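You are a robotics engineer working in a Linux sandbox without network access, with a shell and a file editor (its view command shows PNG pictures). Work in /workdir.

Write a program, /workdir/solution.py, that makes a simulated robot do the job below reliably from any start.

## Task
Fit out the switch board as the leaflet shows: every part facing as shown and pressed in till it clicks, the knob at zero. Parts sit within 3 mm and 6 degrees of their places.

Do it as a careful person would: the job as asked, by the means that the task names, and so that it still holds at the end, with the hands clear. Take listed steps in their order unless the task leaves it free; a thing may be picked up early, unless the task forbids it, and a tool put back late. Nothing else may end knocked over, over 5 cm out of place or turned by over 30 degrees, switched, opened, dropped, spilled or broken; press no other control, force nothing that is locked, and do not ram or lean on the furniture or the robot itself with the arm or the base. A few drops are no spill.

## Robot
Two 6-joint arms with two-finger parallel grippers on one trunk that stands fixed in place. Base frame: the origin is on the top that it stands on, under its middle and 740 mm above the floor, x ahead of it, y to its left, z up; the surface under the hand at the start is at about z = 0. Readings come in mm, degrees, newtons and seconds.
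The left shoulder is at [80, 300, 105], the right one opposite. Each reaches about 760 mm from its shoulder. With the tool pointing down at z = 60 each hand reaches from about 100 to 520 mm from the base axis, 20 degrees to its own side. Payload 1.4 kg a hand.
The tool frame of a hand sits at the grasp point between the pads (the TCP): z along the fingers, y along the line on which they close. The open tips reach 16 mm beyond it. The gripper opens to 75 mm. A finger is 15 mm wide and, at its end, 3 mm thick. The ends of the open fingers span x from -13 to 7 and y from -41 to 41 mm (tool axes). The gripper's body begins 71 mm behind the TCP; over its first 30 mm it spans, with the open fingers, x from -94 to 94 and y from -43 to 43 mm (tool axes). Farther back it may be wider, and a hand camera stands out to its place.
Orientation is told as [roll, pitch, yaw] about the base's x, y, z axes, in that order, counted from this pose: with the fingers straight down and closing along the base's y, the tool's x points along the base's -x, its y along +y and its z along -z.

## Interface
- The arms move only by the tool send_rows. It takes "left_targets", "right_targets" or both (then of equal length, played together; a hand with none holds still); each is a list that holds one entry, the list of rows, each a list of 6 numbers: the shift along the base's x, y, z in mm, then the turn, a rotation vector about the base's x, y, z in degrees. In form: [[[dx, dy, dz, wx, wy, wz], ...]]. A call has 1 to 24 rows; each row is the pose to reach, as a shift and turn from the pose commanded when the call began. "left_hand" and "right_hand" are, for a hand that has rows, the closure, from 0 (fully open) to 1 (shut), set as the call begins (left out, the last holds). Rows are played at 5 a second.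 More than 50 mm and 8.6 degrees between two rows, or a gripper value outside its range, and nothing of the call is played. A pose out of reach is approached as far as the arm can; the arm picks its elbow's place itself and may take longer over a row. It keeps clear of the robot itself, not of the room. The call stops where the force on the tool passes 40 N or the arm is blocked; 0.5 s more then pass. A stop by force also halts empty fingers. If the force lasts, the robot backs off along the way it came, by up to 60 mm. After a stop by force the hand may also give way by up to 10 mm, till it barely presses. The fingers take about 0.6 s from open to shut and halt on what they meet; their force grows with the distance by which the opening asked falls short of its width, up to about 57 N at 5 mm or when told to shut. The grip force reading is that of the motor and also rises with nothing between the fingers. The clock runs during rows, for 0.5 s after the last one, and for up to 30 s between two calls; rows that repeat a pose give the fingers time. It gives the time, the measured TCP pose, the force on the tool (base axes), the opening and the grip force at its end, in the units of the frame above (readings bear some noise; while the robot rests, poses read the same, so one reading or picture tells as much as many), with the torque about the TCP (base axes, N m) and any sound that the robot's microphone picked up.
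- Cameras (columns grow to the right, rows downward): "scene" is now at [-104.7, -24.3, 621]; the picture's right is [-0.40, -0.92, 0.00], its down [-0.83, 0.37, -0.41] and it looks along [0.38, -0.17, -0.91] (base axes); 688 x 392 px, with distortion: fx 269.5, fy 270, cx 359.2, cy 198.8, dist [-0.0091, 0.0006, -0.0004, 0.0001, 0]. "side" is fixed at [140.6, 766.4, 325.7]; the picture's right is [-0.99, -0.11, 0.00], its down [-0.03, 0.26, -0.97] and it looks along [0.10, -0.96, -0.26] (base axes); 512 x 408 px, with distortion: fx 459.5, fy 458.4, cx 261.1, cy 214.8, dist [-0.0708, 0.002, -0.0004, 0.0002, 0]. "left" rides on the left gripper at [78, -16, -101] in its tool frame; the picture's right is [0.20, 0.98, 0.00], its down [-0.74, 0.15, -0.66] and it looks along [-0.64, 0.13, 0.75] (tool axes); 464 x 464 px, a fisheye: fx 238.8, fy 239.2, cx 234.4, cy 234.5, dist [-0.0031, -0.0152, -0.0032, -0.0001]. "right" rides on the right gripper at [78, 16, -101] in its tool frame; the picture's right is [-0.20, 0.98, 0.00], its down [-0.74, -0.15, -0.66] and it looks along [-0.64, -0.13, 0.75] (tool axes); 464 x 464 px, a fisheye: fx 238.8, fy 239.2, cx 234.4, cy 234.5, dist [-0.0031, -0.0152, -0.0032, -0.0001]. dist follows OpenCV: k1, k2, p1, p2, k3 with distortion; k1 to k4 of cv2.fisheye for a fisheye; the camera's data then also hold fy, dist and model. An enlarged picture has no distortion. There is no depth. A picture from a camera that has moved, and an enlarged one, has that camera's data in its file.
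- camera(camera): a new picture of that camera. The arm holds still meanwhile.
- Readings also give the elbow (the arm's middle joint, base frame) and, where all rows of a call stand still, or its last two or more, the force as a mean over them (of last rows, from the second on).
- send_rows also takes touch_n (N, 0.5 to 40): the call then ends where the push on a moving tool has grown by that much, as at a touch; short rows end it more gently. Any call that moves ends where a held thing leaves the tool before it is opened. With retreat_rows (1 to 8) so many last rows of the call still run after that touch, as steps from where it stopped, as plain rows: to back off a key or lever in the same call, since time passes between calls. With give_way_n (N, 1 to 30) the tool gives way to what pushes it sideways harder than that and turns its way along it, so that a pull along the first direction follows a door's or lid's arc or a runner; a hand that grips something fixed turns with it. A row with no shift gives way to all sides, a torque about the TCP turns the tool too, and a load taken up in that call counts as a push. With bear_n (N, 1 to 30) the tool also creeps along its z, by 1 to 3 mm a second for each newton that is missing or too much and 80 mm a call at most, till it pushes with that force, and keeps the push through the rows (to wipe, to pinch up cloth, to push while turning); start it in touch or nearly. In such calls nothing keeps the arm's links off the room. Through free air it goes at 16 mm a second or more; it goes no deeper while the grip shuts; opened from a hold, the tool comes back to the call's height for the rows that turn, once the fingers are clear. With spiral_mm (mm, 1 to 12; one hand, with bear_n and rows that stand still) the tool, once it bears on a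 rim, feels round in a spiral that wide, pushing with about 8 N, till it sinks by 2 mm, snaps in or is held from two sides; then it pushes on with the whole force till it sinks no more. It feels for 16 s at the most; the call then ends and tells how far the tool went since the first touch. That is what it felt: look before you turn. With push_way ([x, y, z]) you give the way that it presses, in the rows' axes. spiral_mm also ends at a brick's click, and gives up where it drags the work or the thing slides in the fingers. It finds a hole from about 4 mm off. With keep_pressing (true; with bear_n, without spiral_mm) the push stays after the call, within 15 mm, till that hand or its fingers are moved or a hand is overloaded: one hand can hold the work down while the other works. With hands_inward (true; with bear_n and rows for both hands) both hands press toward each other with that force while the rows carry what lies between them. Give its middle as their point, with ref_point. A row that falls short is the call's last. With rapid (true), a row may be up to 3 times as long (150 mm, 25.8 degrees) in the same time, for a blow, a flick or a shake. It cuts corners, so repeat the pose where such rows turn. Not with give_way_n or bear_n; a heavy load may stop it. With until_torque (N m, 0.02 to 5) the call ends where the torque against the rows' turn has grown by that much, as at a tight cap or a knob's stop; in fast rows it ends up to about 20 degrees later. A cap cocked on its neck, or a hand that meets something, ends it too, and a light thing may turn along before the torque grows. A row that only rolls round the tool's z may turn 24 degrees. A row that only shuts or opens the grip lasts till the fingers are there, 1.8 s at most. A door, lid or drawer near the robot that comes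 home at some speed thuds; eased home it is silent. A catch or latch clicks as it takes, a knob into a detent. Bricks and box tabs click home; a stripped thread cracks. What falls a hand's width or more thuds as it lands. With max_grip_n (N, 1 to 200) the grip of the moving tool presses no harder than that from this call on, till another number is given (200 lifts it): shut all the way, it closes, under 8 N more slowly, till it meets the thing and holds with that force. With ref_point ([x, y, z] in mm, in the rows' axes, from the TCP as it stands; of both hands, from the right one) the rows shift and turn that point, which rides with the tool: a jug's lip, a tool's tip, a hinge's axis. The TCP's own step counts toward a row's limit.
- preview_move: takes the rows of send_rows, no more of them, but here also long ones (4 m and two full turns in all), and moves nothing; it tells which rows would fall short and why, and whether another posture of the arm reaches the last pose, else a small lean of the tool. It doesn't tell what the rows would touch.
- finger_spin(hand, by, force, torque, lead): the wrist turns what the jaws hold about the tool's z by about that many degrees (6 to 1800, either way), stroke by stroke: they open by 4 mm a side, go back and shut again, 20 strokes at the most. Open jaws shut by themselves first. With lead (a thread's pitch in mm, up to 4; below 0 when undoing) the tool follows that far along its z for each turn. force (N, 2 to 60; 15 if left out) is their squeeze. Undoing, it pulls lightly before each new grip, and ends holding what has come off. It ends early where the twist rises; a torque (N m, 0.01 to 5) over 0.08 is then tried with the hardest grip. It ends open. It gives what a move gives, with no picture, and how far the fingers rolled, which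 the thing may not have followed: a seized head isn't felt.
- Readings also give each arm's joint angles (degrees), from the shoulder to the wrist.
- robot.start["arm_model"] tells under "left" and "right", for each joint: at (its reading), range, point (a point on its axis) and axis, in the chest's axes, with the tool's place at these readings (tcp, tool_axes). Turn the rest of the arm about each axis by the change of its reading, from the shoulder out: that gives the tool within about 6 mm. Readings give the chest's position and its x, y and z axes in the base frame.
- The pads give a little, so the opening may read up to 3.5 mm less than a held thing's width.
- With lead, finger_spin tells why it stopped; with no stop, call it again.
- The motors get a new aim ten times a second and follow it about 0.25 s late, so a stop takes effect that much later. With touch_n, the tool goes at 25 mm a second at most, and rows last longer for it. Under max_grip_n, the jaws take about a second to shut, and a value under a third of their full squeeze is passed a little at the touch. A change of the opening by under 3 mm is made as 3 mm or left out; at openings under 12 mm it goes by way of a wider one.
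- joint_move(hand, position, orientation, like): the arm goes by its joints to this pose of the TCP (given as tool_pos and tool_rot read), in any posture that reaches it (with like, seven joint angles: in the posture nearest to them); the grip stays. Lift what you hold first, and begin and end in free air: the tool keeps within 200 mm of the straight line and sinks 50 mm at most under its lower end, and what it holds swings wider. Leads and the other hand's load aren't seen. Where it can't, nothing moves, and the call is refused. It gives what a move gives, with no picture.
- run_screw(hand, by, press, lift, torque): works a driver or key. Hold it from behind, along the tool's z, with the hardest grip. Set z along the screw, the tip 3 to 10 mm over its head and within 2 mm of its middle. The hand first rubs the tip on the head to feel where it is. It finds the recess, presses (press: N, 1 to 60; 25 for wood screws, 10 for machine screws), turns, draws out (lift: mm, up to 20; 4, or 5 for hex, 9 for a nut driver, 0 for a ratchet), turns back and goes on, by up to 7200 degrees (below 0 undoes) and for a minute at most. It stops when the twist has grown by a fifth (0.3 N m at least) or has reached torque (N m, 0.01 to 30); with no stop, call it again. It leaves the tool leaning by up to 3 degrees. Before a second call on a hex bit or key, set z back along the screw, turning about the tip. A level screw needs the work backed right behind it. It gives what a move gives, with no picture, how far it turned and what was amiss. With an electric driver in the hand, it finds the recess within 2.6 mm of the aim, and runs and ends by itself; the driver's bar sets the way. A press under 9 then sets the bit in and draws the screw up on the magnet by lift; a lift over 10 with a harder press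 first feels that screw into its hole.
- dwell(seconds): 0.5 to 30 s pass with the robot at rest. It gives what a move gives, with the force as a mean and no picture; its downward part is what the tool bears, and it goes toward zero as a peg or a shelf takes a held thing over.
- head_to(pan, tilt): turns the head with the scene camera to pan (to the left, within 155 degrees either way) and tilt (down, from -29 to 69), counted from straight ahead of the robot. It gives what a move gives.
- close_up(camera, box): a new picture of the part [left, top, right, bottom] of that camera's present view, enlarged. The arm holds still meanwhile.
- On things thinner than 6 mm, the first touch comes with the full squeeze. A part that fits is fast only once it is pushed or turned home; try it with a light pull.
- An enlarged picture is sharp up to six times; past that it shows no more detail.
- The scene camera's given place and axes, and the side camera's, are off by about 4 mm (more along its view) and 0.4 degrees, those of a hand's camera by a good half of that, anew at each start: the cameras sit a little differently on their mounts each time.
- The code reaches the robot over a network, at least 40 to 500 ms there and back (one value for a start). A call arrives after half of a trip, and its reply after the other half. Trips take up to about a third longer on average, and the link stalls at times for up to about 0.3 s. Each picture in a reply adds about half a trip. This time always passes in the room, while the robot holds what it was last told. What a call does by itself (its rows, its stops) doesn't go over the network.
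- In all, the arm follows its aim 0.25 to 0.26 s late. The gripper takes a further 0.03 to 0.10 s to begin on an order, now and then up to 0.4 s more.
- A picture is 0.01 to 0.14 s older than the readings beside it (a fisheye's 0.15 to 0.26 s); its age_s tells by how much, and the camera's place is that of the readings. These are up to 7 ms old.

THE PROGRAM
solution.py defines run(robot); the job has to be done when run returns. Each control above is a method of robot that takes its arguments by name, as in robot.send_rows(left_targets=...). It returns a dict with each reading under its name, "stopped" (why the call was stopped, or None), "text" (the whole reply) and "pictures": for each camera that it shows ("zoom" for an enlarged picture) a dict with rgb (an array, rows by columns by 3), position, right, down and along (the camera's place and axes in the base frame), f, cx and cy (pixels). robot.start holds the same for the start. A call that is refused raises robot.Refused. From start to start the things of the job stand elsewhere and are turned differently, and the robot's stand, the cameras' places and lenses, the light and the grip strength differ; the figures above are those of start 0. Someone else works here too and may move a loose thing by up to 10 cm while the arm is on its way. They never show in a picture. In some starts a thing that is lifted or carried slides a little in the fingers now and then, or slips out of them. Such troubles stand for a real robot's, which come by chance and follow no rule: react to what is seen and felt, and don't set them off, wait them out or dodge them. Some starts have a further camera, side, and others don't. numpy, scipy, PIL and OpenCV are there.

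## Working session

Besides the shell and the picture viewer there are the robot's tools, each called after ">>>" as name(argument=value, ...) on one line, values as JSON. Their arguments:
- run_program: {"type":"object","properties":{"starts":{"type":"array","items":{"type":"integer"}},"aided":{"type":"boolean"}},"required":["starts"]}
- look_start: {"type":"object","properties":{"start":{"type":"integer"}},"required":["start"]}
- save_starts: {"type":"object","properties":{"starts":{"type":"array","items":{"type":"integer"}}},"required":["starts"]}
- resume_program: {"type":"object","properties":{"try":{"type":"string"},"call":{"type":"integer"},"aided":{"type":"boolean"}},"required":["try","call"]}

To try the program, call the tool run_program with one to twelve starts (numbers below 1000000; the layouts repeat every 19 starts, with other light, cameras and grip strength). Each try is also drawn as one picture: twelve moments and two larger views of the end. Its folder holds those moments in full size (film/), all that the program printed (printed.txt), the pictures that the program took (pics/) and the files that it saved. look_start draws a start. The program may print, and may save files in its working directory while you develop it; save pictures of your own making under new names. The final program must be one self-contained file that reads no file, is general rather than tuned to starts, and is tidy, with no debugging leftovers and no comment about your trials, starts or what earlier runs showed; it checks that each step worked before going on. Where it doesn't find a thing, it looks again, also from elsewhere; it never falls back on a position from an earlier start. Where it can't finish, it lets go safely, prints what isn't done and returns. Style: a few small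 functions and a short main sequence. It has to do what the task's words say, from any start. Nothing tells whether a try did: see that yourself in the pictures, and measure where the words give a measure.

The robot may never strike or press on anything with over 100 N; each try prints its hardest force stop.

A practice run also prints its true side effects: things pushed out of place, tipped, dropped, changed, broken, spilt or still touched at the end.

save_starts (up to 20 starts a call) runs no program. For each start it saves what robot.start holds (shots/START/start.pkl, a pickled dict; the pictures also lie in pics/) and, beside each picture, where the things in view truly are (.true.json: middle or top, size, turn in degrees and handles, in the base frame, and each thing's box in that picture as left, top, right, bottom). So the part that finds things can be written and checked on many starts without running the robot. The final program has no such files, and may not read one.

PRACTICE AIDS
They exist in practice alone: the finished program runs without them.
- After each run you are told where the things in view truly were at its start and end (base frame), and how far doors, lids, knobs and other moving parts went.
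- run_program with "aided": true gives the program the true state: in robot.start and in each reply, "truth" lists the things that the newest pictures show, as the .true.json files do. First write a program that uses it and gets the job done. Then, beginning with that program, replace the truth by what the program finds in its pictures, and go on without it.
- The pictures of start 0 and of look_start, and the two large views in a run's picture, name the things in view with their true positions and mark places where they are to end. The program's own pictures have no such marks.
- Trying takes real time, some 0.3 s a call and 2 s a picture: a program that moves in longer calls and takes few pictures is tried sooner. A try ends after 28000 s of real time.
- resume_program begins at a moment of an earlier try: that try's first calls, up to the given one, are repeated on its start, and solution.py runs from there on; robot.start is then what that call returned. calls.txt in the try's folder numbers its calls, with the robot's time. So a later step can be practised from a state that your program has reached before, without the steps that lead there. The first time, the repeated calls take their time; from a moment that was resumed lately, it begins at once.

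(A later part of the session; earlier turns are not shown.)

>>> run_program(starts=[0,1,2,3,4,5,6,7,8,9])

```text
start 0: the program ran to its end; ended at 10 s after 7 calls; force stops 0; side effects: none; picture: runs/022_start0/film.png
truly, at the start (base frame, mm): surface box middle [304.0, -138.0, 19.0], turned -93.0 degrees; switch module middle [390.0, 233.0, 23.0], turned -90.0 degrees; switch module middle [390.0, 189.0, 23.0], turned -90.0 degrees; switch module middle [390.0, 145.0, 23.0], turned -90.0 degrees; switch module middle [390.0, 101.0, 23.0], turned -90.0 degrees; switch module middle [390.0, 57.0, 23.0], turned -90.0 degrees; fan regulator module middle [310.0, 101.0, 26.0], turned -90.0 degrees; socket module middle [310.0, 225.0, 21.0], turned -90.0 degrees; fuse module middle [230.0, 191.0, 21.0], turned -90.0 degrees; pilot lamp module middle [230.0, 235.0, 22.0], turned -90.0 degrees; geyser switch module middle [310.0, 163.0, 23.0], turned -90.0 degrees; cover plate middle [290.0, -394.0, 28.0], turned -86.0 degrees; regulator knob middle [408.0, -386.0, 13.0], turned -86.0 degrees; fuse carrier middle [230.0, 145.0, 21.0], turned -90.0 degrees; night lamp middle [230.0, 75.0, 32.0], turned -90.0 degrees; cover plate tray middle [310.0, -392.0, 12.0], turned -86.0 degrees
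truly, at the end (base frame, mm): surface box middle [304.0, -138.0, 19.0], turned -93.0 degrees; switch module middle [390.0, 233.0, 23.0], turned -90.0 degrees; switch module middle [390.0, 189.0, 23.0], turned -90.0 degrees; switch module middle [390.0, 145.0, 23.0], turned -90.0 degrees; switch module middle [390.0, 101.0, 23.0], turned -90.0 degrees; switch module middle [390.0, 57.0, 23.0], turned -90.0 degrees; fan regulator module middle [310.0, 101.0, 26.0], turned -90.0 degrees; socket module middle [310.0, 225.0, 21.0], turned -90.0 degrees; fuse module middle [230.0, 191.0, 21.0], turned -90.0 degrees; pilot lamp module middle [230.0, 235.0, 22.0], turned -90.0 degrees; geyser switch module middle [310.0, 163.0, 23.0], turned -90.0 degrees; cover plate middle [290.0, -394.0, 28.0], turned -86.0 degrees; regulator knob middle [408.0, -386.0, 13.0], turned -86.0 degrees; fuse carrier middle [230.0, 145.0, 21.0], turned -90.0 degrees; night lamp middle [230.0, 75.0, 32.0], turned -90.0 degrees; cover plate tray middle [310.0, -392.0, 12.0], turned -86.0 degrees
                                                                                                                                                                                                                                                                                                                                                                                                                                                                                                                                                                                                                                                                                                                                                                                                                                                                                                                                                                                                                                                                                                                                                                                                                                                                                                                                                               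                                                                                                                                                                                                                                                                                                                                                                                                                                                                                                                                                                                                                                                                                                                                                                                                                                                                                                                                                                                                                                                                                                                                                                                                                                   .

start 1: the program ran to its end; ended at 10 s after 7 calls; force stops 0; side effects: none; picture: runs/022_start1/film.png
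truly, at the start (base frame, mm): surface box middle [340.0, -20.0, 19.0], turned -90.0 degrees; switch module middle [440.0, 333.0, 23.0], turned -90.0 degrees; switch module middle [440.0, 289.0, 23.0], turned -90.0 degrees; switch module middle [440.0, 245.0, 23.0], turned -90.0 degrees; switch module middle [440.0, 201.0, 23.0], turned -90.0 degrees; switch module middle [440.0, 157.0, 23.0], turned -90.0 degrees; fan regulator module middle [360.0, 201.0, 26.0], turned -90.0 degrees; socket module middle [360.0, 325.0, 21.0], turned -90.0 degrees; fuse module middle [280.0, 291.0, 21.0], turned -90.0 degrees; pilot lamp module middle [280.0, 335.0, 22.0], turned -90.0 degrees; geyser switch module middle [360.0, 263.0, 23.0], turned -90.0 degrees; cover plate middle [363.0, -264.0, 28.0], turned -90.0 degrees; regulator knob middle [481.0, -265.0, 13.0], turned -90.0 degrees; fuse carrier middle [280.0, 245.0, 21.0], turned -90.0 degrees; night lamp middle [280.0, 175.0, 32.0], turned -90.0 degrees; cover plate tray middle [383.0, -264.0, 12.0], turned -90.0 degrees
truly, at the end (base frame, mm): surface box middle [340.0, -20.0, 19.0], turned -90.0 degrees; switch module middle [440.0, 333.0, 23.0], turned -90.0 degrees; switch module middle [440.0, 289.0, 23.0], turned -90.0 degrees; switch module middle [440.0, 245.0, 23.0], turned -90.0 degrees; switch module middle [440.0, 201.0, 23.0], turned -90.0 degrees; switch module middle [440.0, 157.0, 23.0], turned -90.0 degrees; fan regulator module middle [360.0, 201.0, 26.0], turned -90.0 degrees; socket module middle [360.0, 325.0, 21.0], turned -90.0 degrees; fuse module middle [280.0, 291.0, 21.0], turned -90.0 degrees; pilot lamp module middle [280.0, 335.0, 22.0], turned -90.0 degrees; geyser switch module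 middle [360.0, 263.0, 23.0], turned -90.0 degrees; cover plate middle [363.0, -264.0, 28.0], turned -90.0 degrees; regulator knob middle [481.0, -265.0, 13.0], turned -90.0 degrees; fuse carrier middle [280.0, 245.0, 21.0], turned -90.0 degrees; night lamp middle [280.0, 175.0, 32.0], turned -90.0 degrees; module tray middle [360.0, 245.0, 11.0], turned -90.0 degrees
                                                                                                                                                                                                                                                                                                                                                                                                                                                                                                                                                                                                                                                                                                                                                                                                                                                                                                                                                                                                                                                                                                                                                                                                                                                                                                                                                                                                                                                                                                                                                                                                                                                                                                                                                                                                                                                                                                                                                                                                                                                                                                             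                                                                                                                                                                                                                                                                                                                                                                                                                                                                                     .

start 2: the program ran to its end; ended at 11 s after 7 calls; force stops 0; side effects: none; picture: runs/022_start2/film.png
truly, at the start (base frame, mm): surface box middle [385.0, -76.0, 19.0], turned -49.0 degrees; switch module middle [182.0, 228.0, 23.0], turned -45.0 degrees; switch module middle [213.0, 197.0, 23.0], turned -45.0 degrees; switch module middle [244.0, 166.0, 23.0], turned -45.0 degrees; switch module middle [275.0, 135.0, 23.0], turned -45.0 degrees; switch module middle [306.0, 104.0, 23.0], turned -45.0 degrees; fan regulator module middle [218.0, 78.0, 26.0], turned -45.0 degrees; socket module middle [131.0, 166.0, 21.0], turned -45.0 degrees; fuse module middle [98.0, 86.0, 21.0], turned -45.0 degrees; pilot lamp module middle [67.0, 117.0, 22.0], turned -45.0 degrees; geyser switch module middle [175.0, 122.0, 23.0], turned -45.0 degrees; cover plate middle [568.0, -304.0, 28.0], turned -39.0 degrees; regulator knob middle [643.0, -213.0, 13.0], turned -39.0 degrees; fuse carrier middle [131.0, 53.0, 21.0], turned -45.0 degrees; night lamp middle [180.0, 4.0, 32.0], turned -45.0 degrees; cover plate tray middle [580.0, -289.0, 12.0], turned -39.0 degrees
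truly, at the end (base frame, mm): surface box middle [385.0, -76.0, 19.0], turned -49.0 degrees; switch module middle [182.0, 228.0, 23.0], turned -45.0 degrees; switch module middle [213.0, 197.0, 23.0], turned -45.0 degrees; switch module middle [244.0, 166.0, 23.0], turned -45.0 degrees; switch module middle [275.0, 135.0, 23.0], turned -45.0 degrees; switch module middle [306.0, 104.0, 23.0], turned -45.0 degrees; fan regulator module middle [218.0, 78.0, 26.0], turned -45.0 degrees; socket module middle [131.0, 166.0, 21.0], turned -45.0 degrees; fuse module middle [98.0, 86.0, 21.0], turned -45.0 degrees; pilot lamp module middle [67.0, 117.0, 22.0], turned -45.0 degrees; geyser switch module middle [175.0, 122.0, 23.0], turned -45.0 degrees; cover plate middle [568.0, -304.0, 28.0], turned -39.0 degrees; regulator knob middle [643.0, -213.0, 13.0], turned -39.0 degrees; fuse carrier middle [131.0, 53.0, 21.0], turned -45.0 degrees; night lamp middle [180.0, 4.0, 32.0], turned -45.0 degrees; module tray middle [187.0, 110.0, 11.0], turned -45.0 degrees
                                                                                                                                                                                                                                                                                                                                                                                                                                                                                                                                                                                                                                                                                                                                                                                                                                                                                                                                                                                                                                                                                                                                                                                                                                                                                                                                                                           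                                                                                                                                                                                                                                                                                                                                                                                                                                                                                                                                                                                                                                                                                                                                                                                                                                                                                                                                                                                                                                                                                                                                                                                                                       .

start 3: the program ran to its end; ended at 10 s after 7 calls; force stops 0; side effects: none; picture: runs/022_start3/film.png
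truly, at the start (base frame, mm): surface box middle [356.0, 5.0, 19.0], turned -90.0 degrees; switch module middle [440.0, 383.0, 23.0], turned -90.0 degrees; switch module middle [440.0, 339.0, 23.0], turned -90.0 degrees; switch module middle [440.0, 295.0, 23.0], turned -90.0 degrees; switch module middle [440.0, 251.0, 23.0], turned -90.0 degrees; switch module middle [440.0, 207.0, 23.0], turned -90.0 degrees; fan regulator module middle [360.0, 251.0, 26.0], turned -90.0 degrees; socket module middle [360.0, 375.0, 21.0], turned -90.0 degrees; fuse module middle [280.0, 341.0, 21.0], turned -90.0 degrees; pilot lamp module middle [280.0, 385.0, 22.0], turned -90.0 degrees; geyser switch module middle [360.0, 313.0, 23.0], turned -90.0 degrees; cover plate middle [342.0, -269.0, 28.0], turned -91.0 degrees; regulator knob middle [460.0, -271.0, 13.0], turned -91.0 degrees; fuse carrier middle [280.0, 295.0, 21.0], turned -90.0 degrees; night lamp middle [280.0, 225.0, 32.0], turned -90.0 degrees; module tray middle [360.0, 295.0, 11.0], turned -90.0 degrees
truly, at the end (base frame, mm): surface box middle [356.0, 5.0, 19.0], turned -90.0 degrees; switch module middle [440.0, 383.0, 23.0], turned -90.0 degrees; switch module middle [440.0, 339.0, 23.0], turned -90.0 degrees; switch module middle [440.0, 295.0, 23.0], turned -90.0 degrees; switch module middle [440.0, 251.0, 23.0], turned -90.0 degrees; switch module middle [440.0, 207.0, 23.0], turned -90.0 degrees; fan regulator module middle [360.0, 251.0, 26.0], turned -90.0 degrees; socket module middle [360.0, 375.0, 21.0], turned -90.0 degrees; fuse module middle [280.0, 341.0, 21.0], turned -90.0 degrees; pilot lamp module middle [280.0, 385.0, 22.0], turned -90.0 degrees; geyser switch module middle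 [360.0, 313.0, 23.0], turned -90.0 degrees; cover plate middle [342.0, -269.0, 28.0], turned -91.0 degrees; regulator knob middle [460.0, -271.0, 13.0], turned -91.0 degrees; fuse carrier middle [280.0, 295.0, 21.0], turned -90.0 degrees; night lamp middle [280.0, 225.0, 32.0], turned -90.0 degrees; module tray middle [360.0, 295.0, 11.0], turned -90.0 degrees
                                                                                                                                                                                                                                                                                                                                                                                                                                                                                                                                                                                                                                                                                                                                                                                                                                                                                                                                                                                                                                                                                                                                                                                                                                                                                                                                                                                                                                                                                                                                                                                                                                                                                                                                                                                                                                                                                                                                                                                                                                                                                                                    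                                                                                                                                                                                                                                                                                                                                                                                                                                                                              .

start 4: the program ran to its end; ended at 10 s after 7 calls; force stops 0; side effects: none; picture: runs/022_start4/film.png
truly, at the start (base frame, mm): surface box middle [290.0, 30.0, 19.0], turned -90.0 degrees; switch module middle [390.0, 383.0, 23.0], turned -90.0 degrees; switch module middle [390.0, 339.0, 23.0], turned -90.0 degrees; switch module middle [390.0, 295.0, 23.0], turned -90.0 degrees; switch module middle [390.0, 251.0, 23.0], turned -90.0 degrees; switch module middle [390.0, 207.0, 23.0], turned -90.0 degrees; fan regulator module middle [310.0, 251.0, 26.0], turned -90.0 degrees; socket module middle [310.0, 375.0, 21.0], turned -90.0 degrees; fuse module middle [230.0, 341.0, 21.0], turned -90.0 degrees; pilot lamp module middle [230.0, 385.0, 22.0], turned -90.0 degrees; geyser switch module middle [310.0, 313.0, 23.0], turned -90.0 degrees; cover plate middle [302.0, -239.0, 28.0], turned -97.0 degrees; regulator knob middle [419.0, -254.0, 13.0], turned -97.0 degrees; fuse carrier middle [230.0, 295.0, 21.0], turned -90.0 degrees; night lamp middle [230.0, 225.0, 32.0], turned -90.0 degrees; module tray middle [310.0, 295.0, 11.0], turned -90.0 degrees
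truly, at the end (base frame, mm): surface box middle [290.0, 30.0, 19.0], turned -90.0 degrees; switch module middle [390.0, 383.0, 23.0], turned -90.0 degrees; switch module middle [390.0, 339.0, 23.0], turned -90.0 degrees; switch module middle [390.0, 295.0, 23.0], turned -90.0 degrees; switch module middle [390.0, 251.0, 23.0], turned -90.0 degrees; switch module middle [390.0, 207.0, 23.0], turned -90.0 degrees; fan regulator module middle [310.0, 251.0, 26.0], turned -90.0 degrees; socket module middle [310.0, 375.0, 21.0], turned -90.0 degrees; fuse module middle [230.0, 341.0, 21.0], turned -90.0 degrees; pilot lamp module middle [230.0, 385.0, 22.0], turned -90.0 degrees; geyser switch module middle [310.0, 313.0, 23.0], turned -90.0 degrees; cover plate middle [302.0, -239.0, 28.0], turned -97.0 degrees; regulator knob middle [419.0, -254.0, 13.0], turned -97.0 degrees; fuse carrier middle [230.0, 295.0, 21.0], turned -90.0 degrees; night lamp middle [230.0, 225.0, 32.0], turned -90.0 degrees; module tray middle [310.0, 295.0, 11.0], turned -90.0 degrees
                                                                                                                                                                                                                                                                                                                                                                                                                                                                                                                                                                                                                                                                                                                                                                                                                                                                                                                                                                                                                                                                                                                                                                                                                                                                                                                                                                     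                                                                                                                                                                                                                                                                                                                                                                                                                                                                                                                                                                                                                                                                                                                                                                                                                                                                                                                                                                                                                                                                                                                                                                                                                             .

start 5: the program ran to its end; ended at 11 s after 7 calls; force stops 0; side effects: none; picture: runs/022_start5/film.png
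truly, at the start (base frame, mm): surface box middle [311.0, -135.0, 19.0], turned -91.0 degrees; switch module middle [390.0, 233.0, 23.0], turned -90.0 degrees; switch module middle [390.0, 189.0, 23.0], turned -90.0 degrees; switch module middle [390.0, 145.0, 23.0], turned -90.0 degrees; switch module middle [390.0, 101.0, 23.0], turned -90.0 degrees; switch module middle [390.0, 57.0, 23.0], turned -90.0 degrees; fan regulator module middle [310.0, 101.0, 26.0], turned -90.0 degrees; socket module middle [310.0, 225.0, 21.0], turned -90.0 degrees; fuse module middle [230.0, 191.0, 21.0], turned -90.0 degrees; pilot lamp module middle [230.0, 235.0, 22.0], turned -90.0 degrees; geyser switch module middle [310.0, 163.0, 23.0], turned -90.0 degrees; cover plate middle [278.0, -397.0, 28.0], turned -100.0 degrees; regulator knob middle [395.0, -418.0, 13.0], turned -100.0 degrees; fuse carrier middle [230.0, 145.0, 21.0], turned -90.0 degrees; night lamp middle [230.0, 75.0, 32.0], turned -90.0 degrees; cover plate tray middle [298.0, -401.0, 12.0], turned -100.0 degrees
truly, at the end (base frame, mm): surface box middle [311.0, -135.0, 19.0], turned -91.0 degrees; switch module middle [390.0, 233.0, 23.0], turned -90.0 degrees; switch module middle [390.0, 189.0, 23.0], turned -90.0 degrees; switch module middle [390.0, 145.0, 23.0], turned -90.0 degrees; switch module middle [390.0, 101.0, 23.0], turned -90.0 degrees; switch module middle [390.0, 57.0, 23.0], turned -90.0 degrees; fan regulator module middle [310.0, 101.0, 26.0], turned -90.0 degrees; socket module middle [310.0, 225.0, 21.0], turned -90.0 degrees; fuse module middle [230.0, 191.0, 21.0], turned -90.0 degrees; pilot lamp module middle [230.0, 235.0, 22.0], turned -90.0 degrees; geyser switch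 module middle [310.0, 163.0, 23.0], turned -90.0 degrees; cover plate middle [278.0, -397.0, 28.0], turned -100.0 degrees; regulator knob middle [395.0, -418.0, 13.0], turned -100.0 degrees; fuse carrier middle [230.0, 145.0, 21.0], turned -90.0 degrees; night lamp middle [230.0, 75.0, 32.0], turned -90.0 degrees; cover plate tray middle [298.0, -401.0, 12.0], turned -100.0 degrees
                                                                                                                                                                                                                                                                                                                                                                                                                                                                                                                                                                                                                                                                                                                                                                                                                                                                                                                                                                                                                                                                                                                                                                                                                                                                                                                                                                                                                                                                                                                                                                                                                                                                                                                                                                                                                                                                                                                                                                                                                                                                                              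                                                                                                                                                                                                                                                                                                                                                                                                                                                                                                    .

start 6: the program ran to its end; ended at 10 s after 7 calls; force stops 0; side effects: none; picture: runs/022_start6/film.png
truly, at the start (base frame, mm): surface box middle [374.0, -118.0, 19.0], turned -89.0 degrees; switch module middle [445.0, 235.0, 23.0], turned -90.0 degrees; switch module middle [445.0, 191.0, 23.0], turned -90.0 degrees; switch module middle [445.0, 147.0, 23.0], turned -90.0 degrees; switch module middle [445.0, 103.0, 23.0], turned -90.0 degrees; switch module middle [445.0, 59.0, 23.0], turned -90.0 degrees; fan regulator module middle [365.0, 103.0, 26.0], turned -90.0 degrees; socket module middle [365.0, 227.0, 21.0], turned -90.0 degrees; fuse module middle [285.0, 193.0, 21.0], turned -90.0 degrees; pilot lamp module middle [285.0, 237.0, 22.0], turned -90.0 degrees; geyser switch module middle [365.0, 165.0, 23.0], turned -90.0 degrees; cover plate middle [325.0, -388.0, 28.0], turned -85.0 degrees; regulator knob middle [443.0, -378.0, 13.0], turned -85.0 degrees; fuse carrier middle [285.0, 147.0, 21.0], turned -90.0 degrees; night lamp middle [285.0, 77.0, 32.0], turned -90.0 degrees; cover plate tray middle [345.0, -386.0, 12.0], turned -85.0 degrees
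truly, at the end (base frame, mm): surface box middle [374.0, -118.0, 19.0], turned -89.0 degrees; switch module middle [445.0, 235.0, 23.0], turned -90.0 degrees; switch module middle [445.0, 191.0, 23.0], turned -90.0 degrees; switch module middle [445.0, 147.0, 23.0], turned -90.0 degrees; switch module middle [445.0, 103.0, 23.0], turned -90.0 degrees; switch module middle [445.0, 59.0, 23.0], turned -90.0 degrees; fan regulator module middle [365.0, 103.0, 26.0], turned -90.0 degrees; socket module middle [365.0, 227.0, 21.0], turned -90.0 degrees; fuse module middle [285.0, 193.0, 21.0], turned -90.0 degrees; pilot lamp module middle [285.0, 237.0, 22.0], turned -90.0 degrees; geyser switch module middle [365.0, 165.0, 23.0], turned -90.0 degrees; cover plate middle [325.0, -388.0, 28.0], turned -85.0 degrees; regulator knob middle [443.0, -378.0, 13.0], turned -85.0 degrees; fuse carrier middle [285.0, 147.0, 21.0], turned -90.0 degrees; night lamp middle [285.0, 77.0, 32.0], turned -90.0 degrees; cover plate tray middle [345.0, -386.0, 12.0], turned -85.0 degrees
                                                                                                                                                                                                                                                                                                                                                                                                                                                                                                                                                                                                                                                                                                                                                                                                                                                                                                                                                                                                                                                                                                                                                                                                                                                                                                                                                               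                                                                                                                                                                                                                                                                                                                                                                                                                                                                                                                                                                                                                                                                                                                                                                                                                                                                                                                                                                                                                                                                                                                                                                                                                                   .

start 7: the program ran to its end; ended at 11 s after 7 calls; force stops 0; side effects: none; picture: runs/022_start7/film.png
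truly, at the start (base frame, mm): surface box middle [340.0, -20.0, 19.0], turned -90.0 degrees; switch module middle [440.0, 333.0, 23.0], turned -90.0 degrees; switch module middle [440.0, 289.0, 23.0], turned -90.0 degrees; switch module middle [440.0, 245.0, 23.0], turned -90.0 degrees; switch module middle [440.0, 201.0, 23.0], turned -90.0 degrees; switch module middle [440.0, 157.0, 23.0], turned -90.0 degrees; fan regulator module middle [360.0, 201.0, 26.0], turned -90.0 degrees; socket module middle [360.0, 325.0, 21.0], turned -90.0 degrees; fuse module middle [280.0, 291.0, 21.0], turned -90.0 degrees; pilot lamp module middle [280.0, 335.0, 22.0], turned -90.0 degrees; geyser switch module middle [360.0, 263.0, 23.0], turned -90.0 degrees; cover plate middle [347.0, -334.0, 28.0], turned -91.0 degrees; regulator knob middle [465.0, -335.0, 13.0], turned -91.0 degrees; fuse carrier middle [280.0, 245.0, 21.0], turned -90.0 degrees; night lamp middle [280.0, 175.0, 32.0], turned -90.0 degrees; module tray middle [360.0, 245.0, 11.0], turned -90.0 degrees
truly, at the end (base frame, mm): surface box middle [340.0, -20.0, 19.0], turned -90.0 degrees; switch module middle [440.0, 333.0, 23.0], turned -90.0 degrees; switch module middle [440.0, 289.0, 23.0], turned -90.0 degrees; switch module middle [440.0, 245.0, 23.0], turned -90.0 degrees; switch module middle [440.0, 201.0, 23.0], turned -90.0 degrees; switch module middle [440.0, 157.0, 23.0], turned -90.0 degrees; fan regulator module middle [360.0, 201.0, 26.0], turned -90.0 degrees; socket module middle [360.0, 325.0, 21.0], turned -90.0 degrees; fuse module middle [280.0, 291.0, 21.0], turned -90.0 degrees; pilot lamp module middle [280.0, 335.0, 22.0], turned -90.0 degrees; geyser switch module middle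 [360.0, 263.0, 23.0], turned -90.0 degrees; cover plate middle [347.0, -334.0, 28.0], turned -91.0 degrees; regulator knob middle [465.0, -335.0, 13.0], turned -91.0 degrees; fuse carrier middle [280.0, 245.0, 21.0], turned -90.0 degrees; night lamp middle [280.0, 175.0, 32.0], turned -90.0 degrees; cover plate tray middle [367.0, -334.0, 12.0], turned -91.0 degrees
                                                                                                                                                                                                                                                                                                                                                                                                                                                                                                                                                                                                                                                                                                                                                                                                                                                                                                                                                                                                                                                                                                                                                                                                                                                                                                                                                                                                                                                                                                                                                                                                                                                                                                                                                                                                                                                                                                                                                                                                                                                                                                              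                                                                                                                                                                                                                                                                                                                                                                                                                                                                                    .

start 8: the program ran to its end; ended at 11 s after 7 calls; force stops 0; side effects: none; picture: runs/022_start8/film.png
truly, at the start (base frame, mm): surface box middle [396.0, 26.0, 19.0], turned -93.0 degrees; switch module middle [440.0, 383.0, 23.0], turned -90.0 degrees; switch module middle [440.0, 339.0, 23.0], turned -90.0 degrees; switch module middle [440.0, 295.0, 23.0], turned -90.0 degrees; switch module middle [440.0, 251.0, 23.0], turned -90.0 degrees; switch module middle [440.0, 207.0, 23.0], turned -90.0 degrees; fan regulator module middle [360.0, 251.0, 26.0], turned -90.0 degrees; socket module middle [360.0, 375.0, 21.0], turned -90.0 degrees; fuse module middle [280.0, 341.0, 21.0], turned -90.0 degrees; pilot lamp module middle [280.0, 385.0, 22.0], turned -90.0 degrees; geyser switch module middle [360.0, 313.0, 23.0], turned -90.0 degrees; cover plate middle [335.0, -249.0, 28.0], turned -106.0 degrees; regulator knob middle [449.0, -281.0, 13.0], turned -106.0 degrees; fuse carrier middle [280.0, 295.0, 21.0], turned -90.0 degrees; night lamp middle [280.0, 225.0, 32.0], turned -90.0 degrees; module tray middle [360.0, 295.0, 11.0], turned -90.0 degrees
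truly, at the end (base frame, mm): surface box middle [396.0, 26.0, 19.0], turned -93.0 degrees; switch module middle [440.0, 383.0, 23.0], turned -90.0 degrees; switch module middle [440.0, 339.0, 23.0], turned -90.0 degrees; switch module middle [440.0, 295.0, 23.0], turned -90.0 degrees; switch module middle [440.0, 251.0, 23.0], turned -90.0 degrees; switch module middle [440.0, 207.0, 23.0], turned -90.0 degrees; fan regulator module middle [333.0, 239.0, 26.0], turned -89.0 degrees; socket module middle [360.0, 375.0, 21.0], turned -90.0 degrees; fuse module middle [280.0, 341.0, 21.0], turned -90.0 degrees; pilot lamp module middle [280.0, 385.0, 22.0], turned -90.0 degrees; geyser switch module middle [360.0, 313.0, 23.0], turned -90.0 degrees; cover plate middle [335.0, -249.0, 28.0], turned -106.0 degrees; regulator knob middle [449.0, -281.0, 13.0], turned -106.0 degrees; fuse carrier middle [280.0, 295.0, 21.0], turned -90.0 degrees; night lamp middle [280.0, 225.0, 32.0], turned -90.0 degrees; module tray middle [360.0, 295.0, 11.0], turned -90.0 degrees
                                                                                                                                                                                                                                                                                                                                                                                                                                                                                                                                                                                                                                                                                                                                                                                                                                                                                                                                                                                                                                                                                                                                                                                                                                                                                                                                                                   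                                                                                                                                                                                                                                                                                                                                                                                                                                                                                                                                                                                                                                                                                                                                                                                                                                                                                                                                                                                                                                                                                                                                                                                                                               .

start 9: the program ran to its end; ended at 11 s after 7 calls; force stops 0; side effects: none; picture: runs/022_start9/film.png
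truly, at the start (base frame, mm): surface box middle [340.0, 30.0, 19.0], turned -90.0 degrees; switch module middle [440.0, 383.0, 23.0], turned -90.0 degrees; switch module middle [440.0, 339.0, 23.0], turned -90.0 degrees; switch module middle [440.0, 295.0, 23.0], turned -90.0 degrees; switch module middle [440.0, 251.0, 23.0], turned -90.0 degrees; switch module middle [440.0, 207.0, 23.0], turned -90.0 degrees; fan regulator module middle [360.0, 251.0, 26.0], turned -90.0 degrees; socket module middle [360.0, 375.0, 21.0], turned -90.0 degrees; fuse module middle [280.0, 341.0, 21.0], turned -90.0 degrees; pilot lamp module middle [280.0, 385.0, 22.0], turned -90.0 degrees; geyser switch module middle [360.0, 313.0, 23.0], turned -90.0 degrees; cover plate middle [337.0, -252.0, 28.0], turned -99.0 degrees; regulator knob middle [454.0, -272.0, 13.0], turned -99.0 degrees; fuse carrier middle [280.0, 295.0, 21.0], turned -90.0 degrees; night lamp middle [280.0, 225.0, 32.0], turned -90.0 degrees; module tray middle [360.0, 295.0, 11.0], turned -90.0 degrees
truly, at the end (base frame, mm): surface box middle [340.0, 30.0, 19.0], turned -90.0 degrees; switch module middle [440.0, 383.0, 23.0], turned -90.0 degrees; switch module middle [440.0, 339.0, 23.0], turned -90.0 degrees; switch module middle [440.0, 295.0, 23.0], turned -90.0 degrees; switch module middle [440.0, 251.0, 23.0], turned -90.0 degrees; switch module middle [440.0, 207.0, 23.0], turned -90.0 degrees; fan regulator module middle [360.0, 251.0, 26.0], turned -90.0 degrees; socket module middle [360.0, 375.0, 21.0], turned -90.0 degrees; fuse module middle [280.0, 341.0, 21.0], turned -90.0 degrees; pilot lamp module middle [280.0, 385.0, 22.0], turned -90.0 degrees; geyser switch module middle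 [360.0, 313.0, 23.0], turned -90.0 degrees; cover plate middle [337.0, -252.0, 28.0], turned -99.0 degrees; regulator knob middle [454.0, -272.0, 13.0], turned -99.0 degrees; fuse carrier middle [280.0, 295.0, 21.0], turned -90.0 degrees; night lamp middle [280.0, 225.0, 32.0], turned -90.0 degrees; module tray middle [360.0, 295.0, 11.0], turned -90.0 degrees
                                                                                                                                                                                                                                                                                                                                                                                                                                                                                                                                                                                                                                                                                                                                                                                                                                                                                                                                                                                                                                                                                                                                                                                                                                                                                                                                                                                                                                                                                                                                                                                                                                                                                                                                                                                                                                                                                                                                                                                                                                                                                                                    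                                                                                                                                                                                                                                                                                                                                                                                                                                                                              .
```

>>> run_program(starts=[10,11,12,13,14,15,16,17,18])

```text
start 10: the program ran to its end; ended at 10 s after 7 calls; force stops 0; side effects: none; picture: runs/023_start10/film.png
truly, at the start (base frame, mm): surface box middle [319.0, -191.0, 19.0], turned -92.0 degrees; switch module middle [390.0, 183.0, 23.0], turned -90.0 degrees; switch module middle [390.0, 139.0, 23.0], turned -90.0 degrees; switch module middle [390.0, 95.0, 23.0], turned -90.0 degrees; switch module middle [390.0, 51.0, 23.0], turned -90.0 degrees; switch module middle [390.0, 7.0, 23.0], turned -90.0 degrees; fan regulator module middle [310.0, 51.0, 26.0], turned -90.0 degrees; socket module middle [310.0, 175.0, 21.0], turned -90.0 degrees; fuse module middle [230.0, 141.0, 21.0], turned -90.0 degrees; pilot lamp module middle [230.0, 185.0, 22.0], turned -90.0 degrees; geyser switch module middle [310.0, 113.0, 23.0], turned -90.0 degrees; cover plate middle [288.0, -486.0, 28.0], turned -84.0 degrees; regulator knob middle [406.0, -472.0, 13.0], turned -84.0 degrees; fuse carrier middle [230.0, 95.0, 21.0], turned -90.0 degrees; night lamp middle [230.0, 25.0, 32.0], turned -90.0 degrees; switch board leaflet middle [581.0, -178.0, 133.0], turned -88.0 degrees
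truly, at the end (base frame, mm): surface box middle [319.0, -191.0, 19.0], turned -92.0 degrees; switch module middle [390.0, 183.0, 23.0], turned -90.0 degrees; switch module middle [390.0, 139.0, 23.0], turned -90.0 degrees; switch module middle [390.0, 95.0, 23.0], turned -90.0 degrees; switch module middle [390.0, 51.0, 23.0], turned -90.0 degrees; switch module middle [390.0, 7.0, 23.0], turned -90.0 degrees; fan regulator module middle [310.0, 51.0, 26.0], turned -90.0 degrees; socket module middle [310.0, 175.0, 21.0], turned -90.0 degrees; fuse module middle [230.0, 141.0, 21.0], turned -90.0 degrees; pilot lamp module middle [230.0, 185.0, 22.0], turned -90.0 degrees; geyser switch module middle [310.0, 113.0, 23.0], turned -90.0 degrees; cover plate middle [288.0, -486.0, 28.0], turned -84.0 degrees; regulator knob middle [406.0, -472.0, 13.0], turned -84.0 degrees; fuse carrier middle [230.0, 95.0, 21.0], turned -90.0 degrees; night lamp middle [230.0, 25.0, 32.0], turned -90.0 degrees; cover plate tray middle [308.0, -483.0, 12.0], turned -84.0 degrees
                                                                                                                                                                                                                                                                                                                                                                                                                                                                                                                                                                                                                                                                                                                                                                                                                                                                                                                                                                                                                                                                                                                                                                                                                                                                                                                                                                    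                                                                                                                                                                                                                                                                                                                                                                                                                                                                                                                                                                                                                                                                                                                                                                                                                                                                                                                                                                                                                                                                                                                                                                                                                              .

start 11: the program ran to its end; ended at 11 s after 7 calls; force stops 0; side effects: none; picture: runs/023_start11/film.png
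truly, at the start (base frame, mm): surface box middle [333.0, -3.0, 19.0], turned -93.0 degrees; switch module middle [390.0, 333.0, 23.0], turned -90.0 degrees; switch module middle [390.0, 289.0, 23.0], turned -90.0 degrees; switch module middle [390.0, 245.0, 23.0], turned -90.0 degrees; switch module middle [390.0, 201.0, 23.0], turned -90.0 degrees; switch module middle [390.0, 157.0, 23.0], turned -90.0 degrees; fan regulator module middle [310.0, 201.0, 26.0], turned -90.0 degrees; socket module middle [310.0, 325.0, 21.0], turned -90.0 degrees; fuse module middle [230.0, 291.0, 21.0], turned -90.0 degrees; pilot lamp module middle [230.0, 335.0, 22.0], turned -90.0 degrees; geyser switch module middle [310.0, 263.0, 23.0], turned -90.0 degrees; cover plate middle [302.0, -291.0, 28.0], turned -89.0 degrees; regulator knob middle [420.0, -290.0, 13.0], turned -89.0 degrees; fuse carrier middle [230.0, 245.0, 21.0], turned -90.0 degrees; night lamp middle [230.0, 175.0, 32.0], turned -90.0 degrees; cover plate tray middle [322.0, -291.0, 12.0], turned -89.0 degrees
truly, at the end (base frame, mm): surface box middle [333.0, -3.0, 19.0], turned -93.0 degrees; switch module middle [390.0, 333.0, 23.0], turned -90.0 degrees; switch module middle [390.0, 289.0, 23.0], turned -90.0 degrees; switch module middle [390.0, 245.0, 23.0], turned -90.0 degrees; switch module middle [390.0, 201.0, 23.0], turned -90.0 degrees; switch module middle [390.0, 157.0, 23.0], turned -90.0 degrees; fan regulator module middle [310.0, 201.0, 26.0], turned -90.0 degrees; socket module middle [310.0, 325.0, 21.0], turned -90.0 degrees; fuse module middle [230.0, 291.0, 21.0], turned -90.0 degrees; pilot lamp module middle [230.0, 335.0, 22.0], turned -90.0 degrees; geyser switch module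 middle [310.0, 263.0, 23.0], turned -90.0 degrees; cover plate middle [302.0, -291.0, 28.0], turned -89.0 degrees; regulator knob middle [420.0, -290.0, 13.0], turned -89.0 degrees; fuse carrier middle [230.0, 245.0, 21.0], turned -90.0 degrees; night lamp middle [230.0, 175.0, 32.0], turned -90.0 degrees; cover plate tray middle [322.0, -291.0, 12.0], turned -89.0 degrees
                                                                                                                                                                                                                                                                                                                                                                                                                                                                                                                                                                                                                                                                                                                                                                                                                                                                                                                                                                                                                                                                                                                                                                                                                                                                                                                                                                                                                                                                                                                                                                                                                                                                                                                                                                                                                                                                                                                                                                                                                                                                                                       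                                                                                                                                                                                                                                                                                                                                                                                                                                                                                           .

start 12: the program ran to its end; ended at 11 s after 7 calls; force stops 0; side effects: none; picture: runs/023_start12/film.png
truly, at the start (base frame, mm): surface box middle [369.0, -48.0, 19.0], turned -103.0 degrees; switch module middle [449.0, 334.0, 23.0], turned -91.0 degrees; switch module middle [448.0, 290.0, 23.0], turned -91.0 degrees; switch module middle [448.0, 246.0, 23.0], turned -91.0 degrees; switch module middle [447.0, 202.0, 23.0], turned -91.0 degrees; switch module middle [447.0, 158.0, 23.0], turned -91.0 degrees; fan regulator module middle [367.0, 203.0, 26.0], turned -91.0 degrees; socket module middle [369.0, 327.0, 21.0], turned -91.0 degrees; fuse module middle [288.0, 294.0, 21.0], turned -91.0 degrees; pilot lamp module middle [289.0, 338.0, 22.0], turned -91.0 degrees; geyser switch module middle [368.0, 265.0, 23.0], turned -91.0 degrees; cover plate middle [320.0, -321.0, 28.0], turned -96.0 degrees; regulator knob middle [438.0, -333.0, 13.0], turned -96.0 degrees; fuse carrier middle [288.0, 248.0, 21.0], turned -91.0 degrees; night lamp middle [287.0, 178.0, 32.0], turned -91.0 degrees; module tray middle [368.0, 247.0, 11.0], turned -91.0 degrees
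truly, at the end (base frame, mm): surface box middle [369.0, -48.0, 19.0], turned -103.0 degrees; switch module middle [449.0, 334.0, 23.0], turned -91.0 degrees; switch module middle [448.0, 290.0, 23.0], turned -91.0 degrees; switch module middle [448.0, 246.0, 23.0], turned -91.0 degrees; switch module middle [447.0, 202.0, 23.0], turned -91.0 degrees; switch module middle [447.0, 158.0, 23.0], turned -91.0 degrees; fan regulator module middle [367.0, 203.0, 26.0], turned -91.0 degrees; socket module middle [369.0, 327.0, 21.0], turned -91.0 degrees; fuse module middle [288.0, 294.0, 21.0], turned -91.0 degrees; pilot lamp module middle [289.0, 338.0, 22.0], turned -91.0 degrees; geyser switch module middle [368.0, 265.0, 23.0], turned -91.0 degrees; cover plate middle [320.0, -321.0, 28.0], turned -96.0 degrees; regulator knob middle [438.0, -333.0, 13.0], turned -96.0 degrees; fuse carrier middle [288.0, 248.0, 21.0], turned -91.0 degrees; night lamp middle [287.0, 178.0, 32.0], turned -91.0 degrees; cover plate tray middle [340.0, -323.0, 12.0], turned -96.0 degrees
                                                                                                                                                                                                                                                                                                                                                                                                                                                                                                                                                                                                                                                                                                                                                                                                                                                                                                                                                                                                                                                                                                                                                                                                                                                                                                                                                             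                                                                                                                                                                                                                                                                                                                                                                                                                                                                                                                                                                                                                                                                                                                                                                                                                                                                                                                                                                                                                                                                                                                                                                                                                                     .

start 13: the program ran to its end; ended at 12 s after 7 calls; force stops 0; side effects: none; picture: runs/023_start13/film.png
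truly, at the start (base frame, mm): surface box middle [340.0, -120.0, 19.0], turned -90.0 degrees; switch module middle [440.0, 233.0, 23.0], turned -90.0 degrees; switch module middle [440.0, 189.0, 23.0], turned -90.0 degrees; switch module middle [440.0, 145.0, 23.0], turned -90.0 degrees; switch module middle [440.0, 101.0, 23.0], turned -90.0 degrees; switch module middle [440.0, 57.0, 23.0], turned -90.0 degrees; fan regulator module middle [360.0, 101.0, 26.0], turned -90.0 degrees; socket module middle [360.0, 225.0, 21.0], turned -90.0 degrees; fuse module middle [280.0, 191.0, 21.0], turned -90.0 degrees; pilot lamp module middle [280.0, 235.0, 22.0], turned -90.0 degrees; geyser switch module middle [360.0, 163.0, 23.0], turned -90.0 degrees; cover plate middle [347.0, -391.0, 28.0], turned -80.0 degrees; regulator knob middle [464.0, -371.0, 13.0], turned -80.0 degrees; fuse carrier middle [280.0, 145.0, 21.0], turned -90.0 degrees; night lamp middle [280.0, 75.0, 32.0], turned -90.0 degrees; cover plate tray middle [367.0, -388.0, 12.0], turned -80.0 degrees
truly, at the end (base frame, mm): surface box middle [340.0, -120.0, 19.0], turned -90.0 degrees; switch module middle [440.0, 233.0, 23.0], turned -90.0 degrees; switch module middle [440.0, 189.0, 23.0], turned -90.0 degrees; switch module middle [440.0, 145.0, 23.0], turned -90.0 degrees; switch module middle [440.0, 101.0, 23.0], turned -90.0 degrees; switch module middle [440.0, 57.0, 23.0], turned -90.0 degrees; fan regulator module middle [360.0, 101.0, 26.0], turned -90.0 degrees; socket module middle [360.0, 225.0, 21.0], turned -90.0 degrees; fuse module middle [280.0, 191.0, 21.0], turned -90.0 degrees; pilot lamp module middle [280.0, 235.0, 22.0], turned -90.0 degrees; geyser switch module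 middle [360.0, 163.0, 23.0], turned -90.0 degrees; cover plate middle [347.0, -391.0, 28.0], turned -80.0 degrees; regulator knob middle [464.0, -371.0, 13.0], turned -80.0 degrees; fuse carrier middle [280.0, 145.0, 21.0], turned -90.0 degrees; night lamp middle [280.0, 75.0, 32.0], turned -90.0 degrees; cover plate tray middle [367.0, -388.0, 12.0], turned -80.0 degrees
                                                                                                                                                                                                                                                                                                                                                                                                                                                                                                                                                                                                                                                                                                                                                                                                                                                                                                                                                                                                                                                                                                                                                                                                                                                                                                                                                                                                                                                                                                                                                                                                                                                                                                                                                                                                                                                                                                                                                                                                                                                                                                        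                                                                                                                                                                                                                                                                                                                                                                                                                                                                                          .

start 14: the program ran to its end; ended at 12 s after 7 calls; force stops 0; side effects: none; picture: runs/023_start14/film.png
truly, at the start (base frame, mm): surface box middle [358.0, -37.0, 19.0], turned -94.0 degrees; switch module middle [440.0, 333.0, 23.0], turned -90.0 degrees; switch module middle [440.0, 289.0, 23.0], turned -90.0 degrees; switch module middle [440.0, 245.0, 23.0], turned -90.0 degrees; switch module middle [440.0, 201.0, 23.0], turned -90.0 degrees; switch module middle [440.0, 157.0, 23.0], turned -90.0 degrees; fan regulator module middle [360.0, 201.0, 26.0], turned -90.0 degrees; socket module middle [360.0, 325.0, 21.0], turned -90.0 degrees; fuse module middle [280.0, 291.0, 21.0], turned -90.0 degrees; pilot lamp module middle [280.0, 335.0, 22.0], turned -90.0 degrees; geyser switch module middle [360.0, 263.0, 23.0], turned -90.0 degrees; cover plate middle [323.0, -318.0, 28.0], turned -78.0 degrees; regulator knob middle [439.0, -294.0, 13.0], turned -78.0 degrees; fuse carrier middle [280.0, 245.0, 21.0], turned -90.0 degrees; night lamp middle [280.0, 175.0, 32.0], turned -90.0 degrees; module tray middle [360.0, 245.0, 11.0], turned -90.0 degrees
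truly, at the end (base frame, mm): surface box middle [358.0, -37.0, 19.0], turned -94.0 degrees; switch module middle [440.0, 333.0, 23.0], turned -90.0 degrees; switch module middle [440.0, 289.0, 23.0], turned -90.0 degrees; switch module middle [440.0, 245.0, 23.0], turned -90.0 degrees; switch module middle [440.0, 201.0, 23.0], turned -90.0 degrees; switch module middle [440.0, 157.0, 23.0], turned -90.0 degrees; fan regulator module middle [360.0, 201.0, 26.0], turned -90.0 degrees; socket module middle [360.0, 325.0, 21.0], turned -90.0 degrees; fuse module middle [280.0, 291.0, 21.0], turned -90.0 degrees; pilot lamp module middle [280.0, 335.0, 22.0], turned -90.0 degrees; geyser switch module middle [360.0, 263.0, 23.0], turned -90.0 degrees; cover plate middle [323.0, -318.0, 28.0], turned -78.0 degrees; regulator knob middle [439.0, -294.0, 13.0], turned -78.0 degrees; fuse carrier middle [280.0, 245.0, 21.0], turned -90.0 degrees; night lamp middle [280.0, 175.0, 32.0], turned -90.0 degrees; cover plate tray middle [343.0, -314.0, 12.0], turned -78.0 degrees
                                                                                                                                                                                                                                                                                                                                                                                                                                                                                                                                                                                                                                                                                                                                                                                                                                                                                                                                                                                                                                                                                                                                                                                                                                                                                                                                                              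                                                                                                                                                                                                                                                                                                                                                                                                                                                                                                                                                                                                                                                                                                                                                                                                                                                                                                                                                                                                                                                                                                                                                                                                                                    .

start 15: the program ran to its end; ended at 13 s after 7 calls; force stops 0; side effects: none; picture: runs/023_start15/film.png
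truly, at the start (base frame, mm): surface box middle [349.0, 24.0, 19.0], turned -93.0 degrees; switch module middle [440.0, 383.0, 23.0], turned -90.0 degrees; switch module middle [440.0, 339.0, 23.0], turned -90.0 degrees; switch module middle [440.0, 295.0, 23.0], turned -90.0 degrees; switch module middle [440.0, 251.0, 23.0], turned -90.0 degrees; switch module middle [440.0, 207.0, 23.0], turned -90.0 degrees; fan regulator module middle [360.0, 251.0, 26.0], turned -90.0 degrees; socket module middle [360.0, 375.0, 21.0], turned -90.0 degrees; fuse module middle [280.0, 341.0, 21.0], turned -90.0 degrees; pilot lamp module middle [280.0, 385.0, 22.0], turned -90.0 degrees; geyser switch module middle [360.0, 313.0, 23.0], turned -90.0 degrees; cover plate middle [325.0, -275.0, 28.0], turned -122.0 degrees; regulator knob middle [425.0, -337.0, 13.0], turned -122.0 degrees; fuse carrier middle [280.0, 295.0, 21.0], turned -90.0 degrees; night lamp middle [280.0, 225.0, 32.0], turned -90.0 degrees; module tray middle [360.0, 295.0, 11.0], turned -90.0 degrees
truly, at the end (base frame, mm): surface box middle [349.0, 24.0, 19.0], turned -93.0 degrees; switch module middle [440.0, 383.0, 23.0], turned -90.0 degrees; switch module middle [440.0, 339.0, 23.0], turned -90.0 degrees; switch module middle [440.0, 295.0, 23.0], turned -90.0 degrees; switch module middle [440.0, 251.0, 23.0], turned -90.0 degrees; switch module middle [440.0, 207.0, 23.0], turned -90.0 degrees; fan regulator module middle [360.0, 251.0, 26.0], turned -90.0 degrees; socket module middle [360.0, 375.0, 21.0], turned -90.0 degrees; fuse module middle [280.0, 341.0, 21.0], turned -90.0 degrees; pilot lamp module middle [280.0, 385.0, 22.0], turned -90.0 degrees; geyser switch module middle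 [360.0, 313.0, 23.0], turned -90.0 degrees; cover plate middle [325.0, -275.0, 28.0], turned -122.0 degrees; regulator knob middle [425.0, -337.0, 13.0], turned -122.0 degrees; fuse carrier middle [280.0, 295.0, 21.0], turned -90.0 degrees; night lamp middle [280.0, 225.0, 32.0], turned -90.0 degrees; cover plate tray middle [341.0, -285.0, 12.0], turned -122.0 degrees
                                                                                                                                                                                                                                                                                                                                                                                                                                                                                                                                                                                                                                                                                                                                                                                                                                                                                                                                                                                                                                                                                                                                                                                                                                                                                                                                                                                                                                                                                                                                                                                                                                                                                                                                                                                                                                                                                                                                                                                                                                                                                                           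                                                                                                                                                                                                                                                                                                                                                                                                                                                                                       .

start 16: the program ran to its end; ended at 11 s after 7 calls; force stops 0; side effects: none; picture: runs/023_start16/film.png
truly, at the start (base frame, mm): surface box middle [342.0, -72.0, 19.0], turned -91.0 degrees; switch module middle [440.0, 283.0, 23.0], turned -90.0 degrees; switch module middle [440.0, 239.0, 23.0], turned -90.0 degrees; switch module middle [440.0, 195.0, 23.0], turned -90.0 degrees; switch module middle [440.0, 151.0, 23.0], turned -90.0 degrees; switch module middle [440.0, 107.0, 23.0], turned -90.0 degrees; fan regulator module middle [360.0, 151.0, 26.0], turned -90.0 degrees; socket module middle [360.0, 275.0, 21.0], turned -90.0 degrees; fuse module middle [280.0, 241.0, 21.0], turned -90.0 degrees; pilot lamp module middle [280.0, 285.0, 22.0], turned -90.0 degrees; geyser switch module middle [360.0, 213.0, 23.0], turned -90.0 degrees; cover plate middle [351.0, -340.0, 28.0], turned -85.0 degrees; regulator knob middle [469.0, -329.0, 13.0], turned -85.0 degrees; fuse carrier middle [280.0, 195.0, 21.0], turned -90.0 degrees; night lamp middle [280.0, 125.0, 32.0], turned -90.0 degrees; cover plate tray middle [371.0, -338.0, 12.0], turned -85.0 degrees
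truly, at the end (base frame, mm): surface box middle [342.0, -72.0, 19.0], turned -91.0 degrees; switch module middle [440.0, 283.0, 23.0], turned -90.0 degrees; switch module middle [440.0, 239.0, 23.0], turned -90.0 degrees; switch module middle [440.0, 195.0, 23.0], turned -90.0 degrees; switch module middle [440.0, 151.0, 23.0], turned -90.0 degrees; switch module middle [440.0, 107.0, 23.0], turned -90.0 degrees; fan regulator module middle [360.0, 151.0, 26.0], turned -90.0 degrees; socket module middle [360.0, 275.0, 21.0], turned -90.0 degrees; fuse module middle [280.0, 241.0, 21.0], turned -90.0 degrees; pilot lamp module middle [280.0, 285.0, 22.0], turned -90.0 degrees; geyser switch module middle [360.0, 213.0, 23.0], turned -90.0 degrees; cover plate middle [351.0, -340.0, 28.0], turned -85.0 degrees; regulator knob middle [469.0, -329.0, 13.0], turned -85.0 degrees; fuse carrier middle [280.0, 195.0, 21.0], turned -90.0 degrees; night lamp middle [280.0, 125.0, 32.0], turned -90.0 degrees; cover plate tray middle [371.0, -338.0, 12.0], turned -85.0 degrees
                                                                                                                                                                                                                                                                                                                                                                                                                                                                                                                                                                                                                                                                                                                                                                                                                                                                                                                                                                                                                                                                                                                                                                                                                                                                                                                                                              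                                                                                                                                                                                                                                                                                                                                                                                                                                                                                                                                                                                                                                                                                                                                                                                                                                                                                                                                                                                                                                                                                                                                                                                                                                    .

start 17: the program ran to its end; ended at 14 s after 7 calls; force stops 0; side effects: none; picture: runs/023_start17/film.png
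truly, at the start (base frame, mm): surface box middle [360.0, -122.0, 19.0], turned -90.0 degrees; switch module middle [440.0, 233.0, 23.0], turned -90.0 degrees; switch module middle [440.0, 189.0, 23.0], turned -90.0 degrees; switch module middle [440.0, 145.0, 23.0], turned -90.0 degrees; switch module middle [440.0, 101.0, 23.0], turned -90.0 degrees; switch module middle [440.0, 57.0, 23.0], turned -90.0 degrees; fan regulator module middle [360.0, 101.0, 26.0], turned -90.0 degrees; socket module middle [360.0, 225.0, 21.0], turned -90.0 degrees; fuse module middle [280.0, 191.0, 21.0], turned -90.0 degrees; pilot lamp module middle [280.0, 235.0, 22.0], turned -90.0 degrees; geyser switch module middle [360.0, 163.0, 23.0], turned -90.0 degrees; cover plate middle [338.0, -424.0, 28.0], turned -97.0 degrees; regulator knob middle [455.0, -437.0, 13.0], turned -97.0 degrees; fuse carrier middle [280.0, 145.0, 21.0], turned -90.0 degrees; night lamp middle [280.0, 75.0, 32.0], turned -90.0 degrees; cover plate tray middle [358.0, -426.0, 12.0], turned -97.0 degrees
truly, at the end (base frame, mm): surface box middle [360.0, -122.0, 19.0], turned -90.0 degrees; switch module middle [440.0, 233.0, 23.0], turned -90.0 degrees; switch module middle [440.0, 189.0, 23.0], turned -90.0 degrees; switch module middle [440.0, 145.0, 23.0], turned -90.0 degrees; switch module middle [440.0, 101.0, 23.0], turned -90.0 degrees; switch module middle [440.0, 57.0, 23.0], turned -90.0 degrees; fan regulator module middle [360.0, 101.0, 26.0], turned -90.0 degrees; socket module middle [360.0, 225.0, 21.0], turned -90.0 degrees; fuse module middle [280.0, 191.0, 21.0], turned -90.0 degrees; pilot lamp module middle [280.0, 235.0, 22.0], turned -90.0 degrees; geyser switch module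 middle [360.0, 163.0, 23.0], turned -90.0 degrees; cover plate middle [338.0, -424.0, 28.0], turned -97.0 degrees; regulator knob middle [455.0, -437.0, 13.0], turned -97.0 degrees; fuse carrier middle [280.0, 145.0, 21.0], turned -90.0 degrees; night lamp middle [280.0, 75.0, 32.0], turned -90.0 degrees; cover plate tray middle [358.0, -426.0, 12.0], turned -97.0 degrees
                                                                                                                                                                                                                                                                                                                                                                                                                                                                                                                                                                                                                                                                                                                                                                                                                                                                                                                                                                                                                                                                                                                                                                                                                                                                                                                                                                                                                                                                                                                                                                                                                                                                                                                                                                                                                                                                                                                                                                                                                                                                                                        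                                                                                                                                                                                                                                                                                                                                                                                                                                                                                          .

start 18: the program ran to its end; ended at 13 s after 7 calls; force stops 0; side effects: none; picture: runs/023_start18/film.png
truly, at the start (base frame, mm): surface box middle [381.0, -61.0, 19.0], turned -84.0 degrees; switch module middle [440.0, 283.0, 23.0], turned -90.0 degrees; switch module middle [440.0, 239.0, 23.0], turned -90.0 degrees; switch module middle [440.0, 195.0, 23.0], turned -90.0 degrees; switch module middle [440.0, 151.0, 23.0], turned -90.0 degrees; switch module middle [440.0, 107.0, 23.0], turned -90.0 degrees; fan regulator module middle [360.0, 151.0, 26.0], turned -90.0 degrees; socket module middle [360.0, 275.0, 21.0], turned -90.0 degrees; fuse module middle [280.0, 241.0, 21.0], turned -90.0 degrees; pilot lamp module middle [280.0, 285.0, 22.0], turned -90.0 degrees; geyser switch module middle [360.0, 213.0, 23.0], turned -90.0 degrees; cover plate middle [325.0, -362.0, 28.0], turned -77.0 degrees; regulator knob middle [440.0, -334.0, 13.0], turned -77.0 degrees; fuse carrier middle [280.0, 195.0, 21.0], turned -90.0 degrees; night lamp middle [280.0, 125.0, 32.0], turned -90.0 degrees; cover plate tray middle [345.0, -357.0, 12.0], turned -77.0 degrees
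truly, at the end (base frame, mm): surface box middle [381.0, -61.0, 19.0], turned -84.0 degrees; switch module middle [440.0, 283.0, 23.0], turned -90.0 degrees; switch module middle [440.0, 239.0, 23.0], turned -90.0 degrees; switch module middle [440.0, 195.0, 23.0], turned -90.0 degrees; switch module middle [440.0, 151.0, 23.0], turned -90.0 degrees; switch module middle [440.0, 107.0, 23.0], turned -90.0 degrees; fan regulator module middle [360.0, 151.0, 26.0], turned -90.0 degrees; socket module middle [360.0, 275.0, 21.0], turned -90.0 degrees; fuse module middle [280.0, 241.0, 21.0], turned -90.0 degrees; pilot lamp module middle [280.0, 285.0, 22.0], turned -90.0 degrees; geyser switch module middle [360.0, 213.0, 23.0], turned -90.0 degrees; cover plate middle [325.0, -362.0, 28.0], turned -77.0 degrees; regulator knob middle [440.0, -334.0, 13.0], turned -77.0 degrees; fuse carrier middle [280.0, 195.0, 21.0], turned -90.0 degrees; night lamp middle [280.0, 125.0, 32.0], turned -90.0 degrees; cover plate tray middle [345.0, -357.0, 12.0], turned -77.0 degrees
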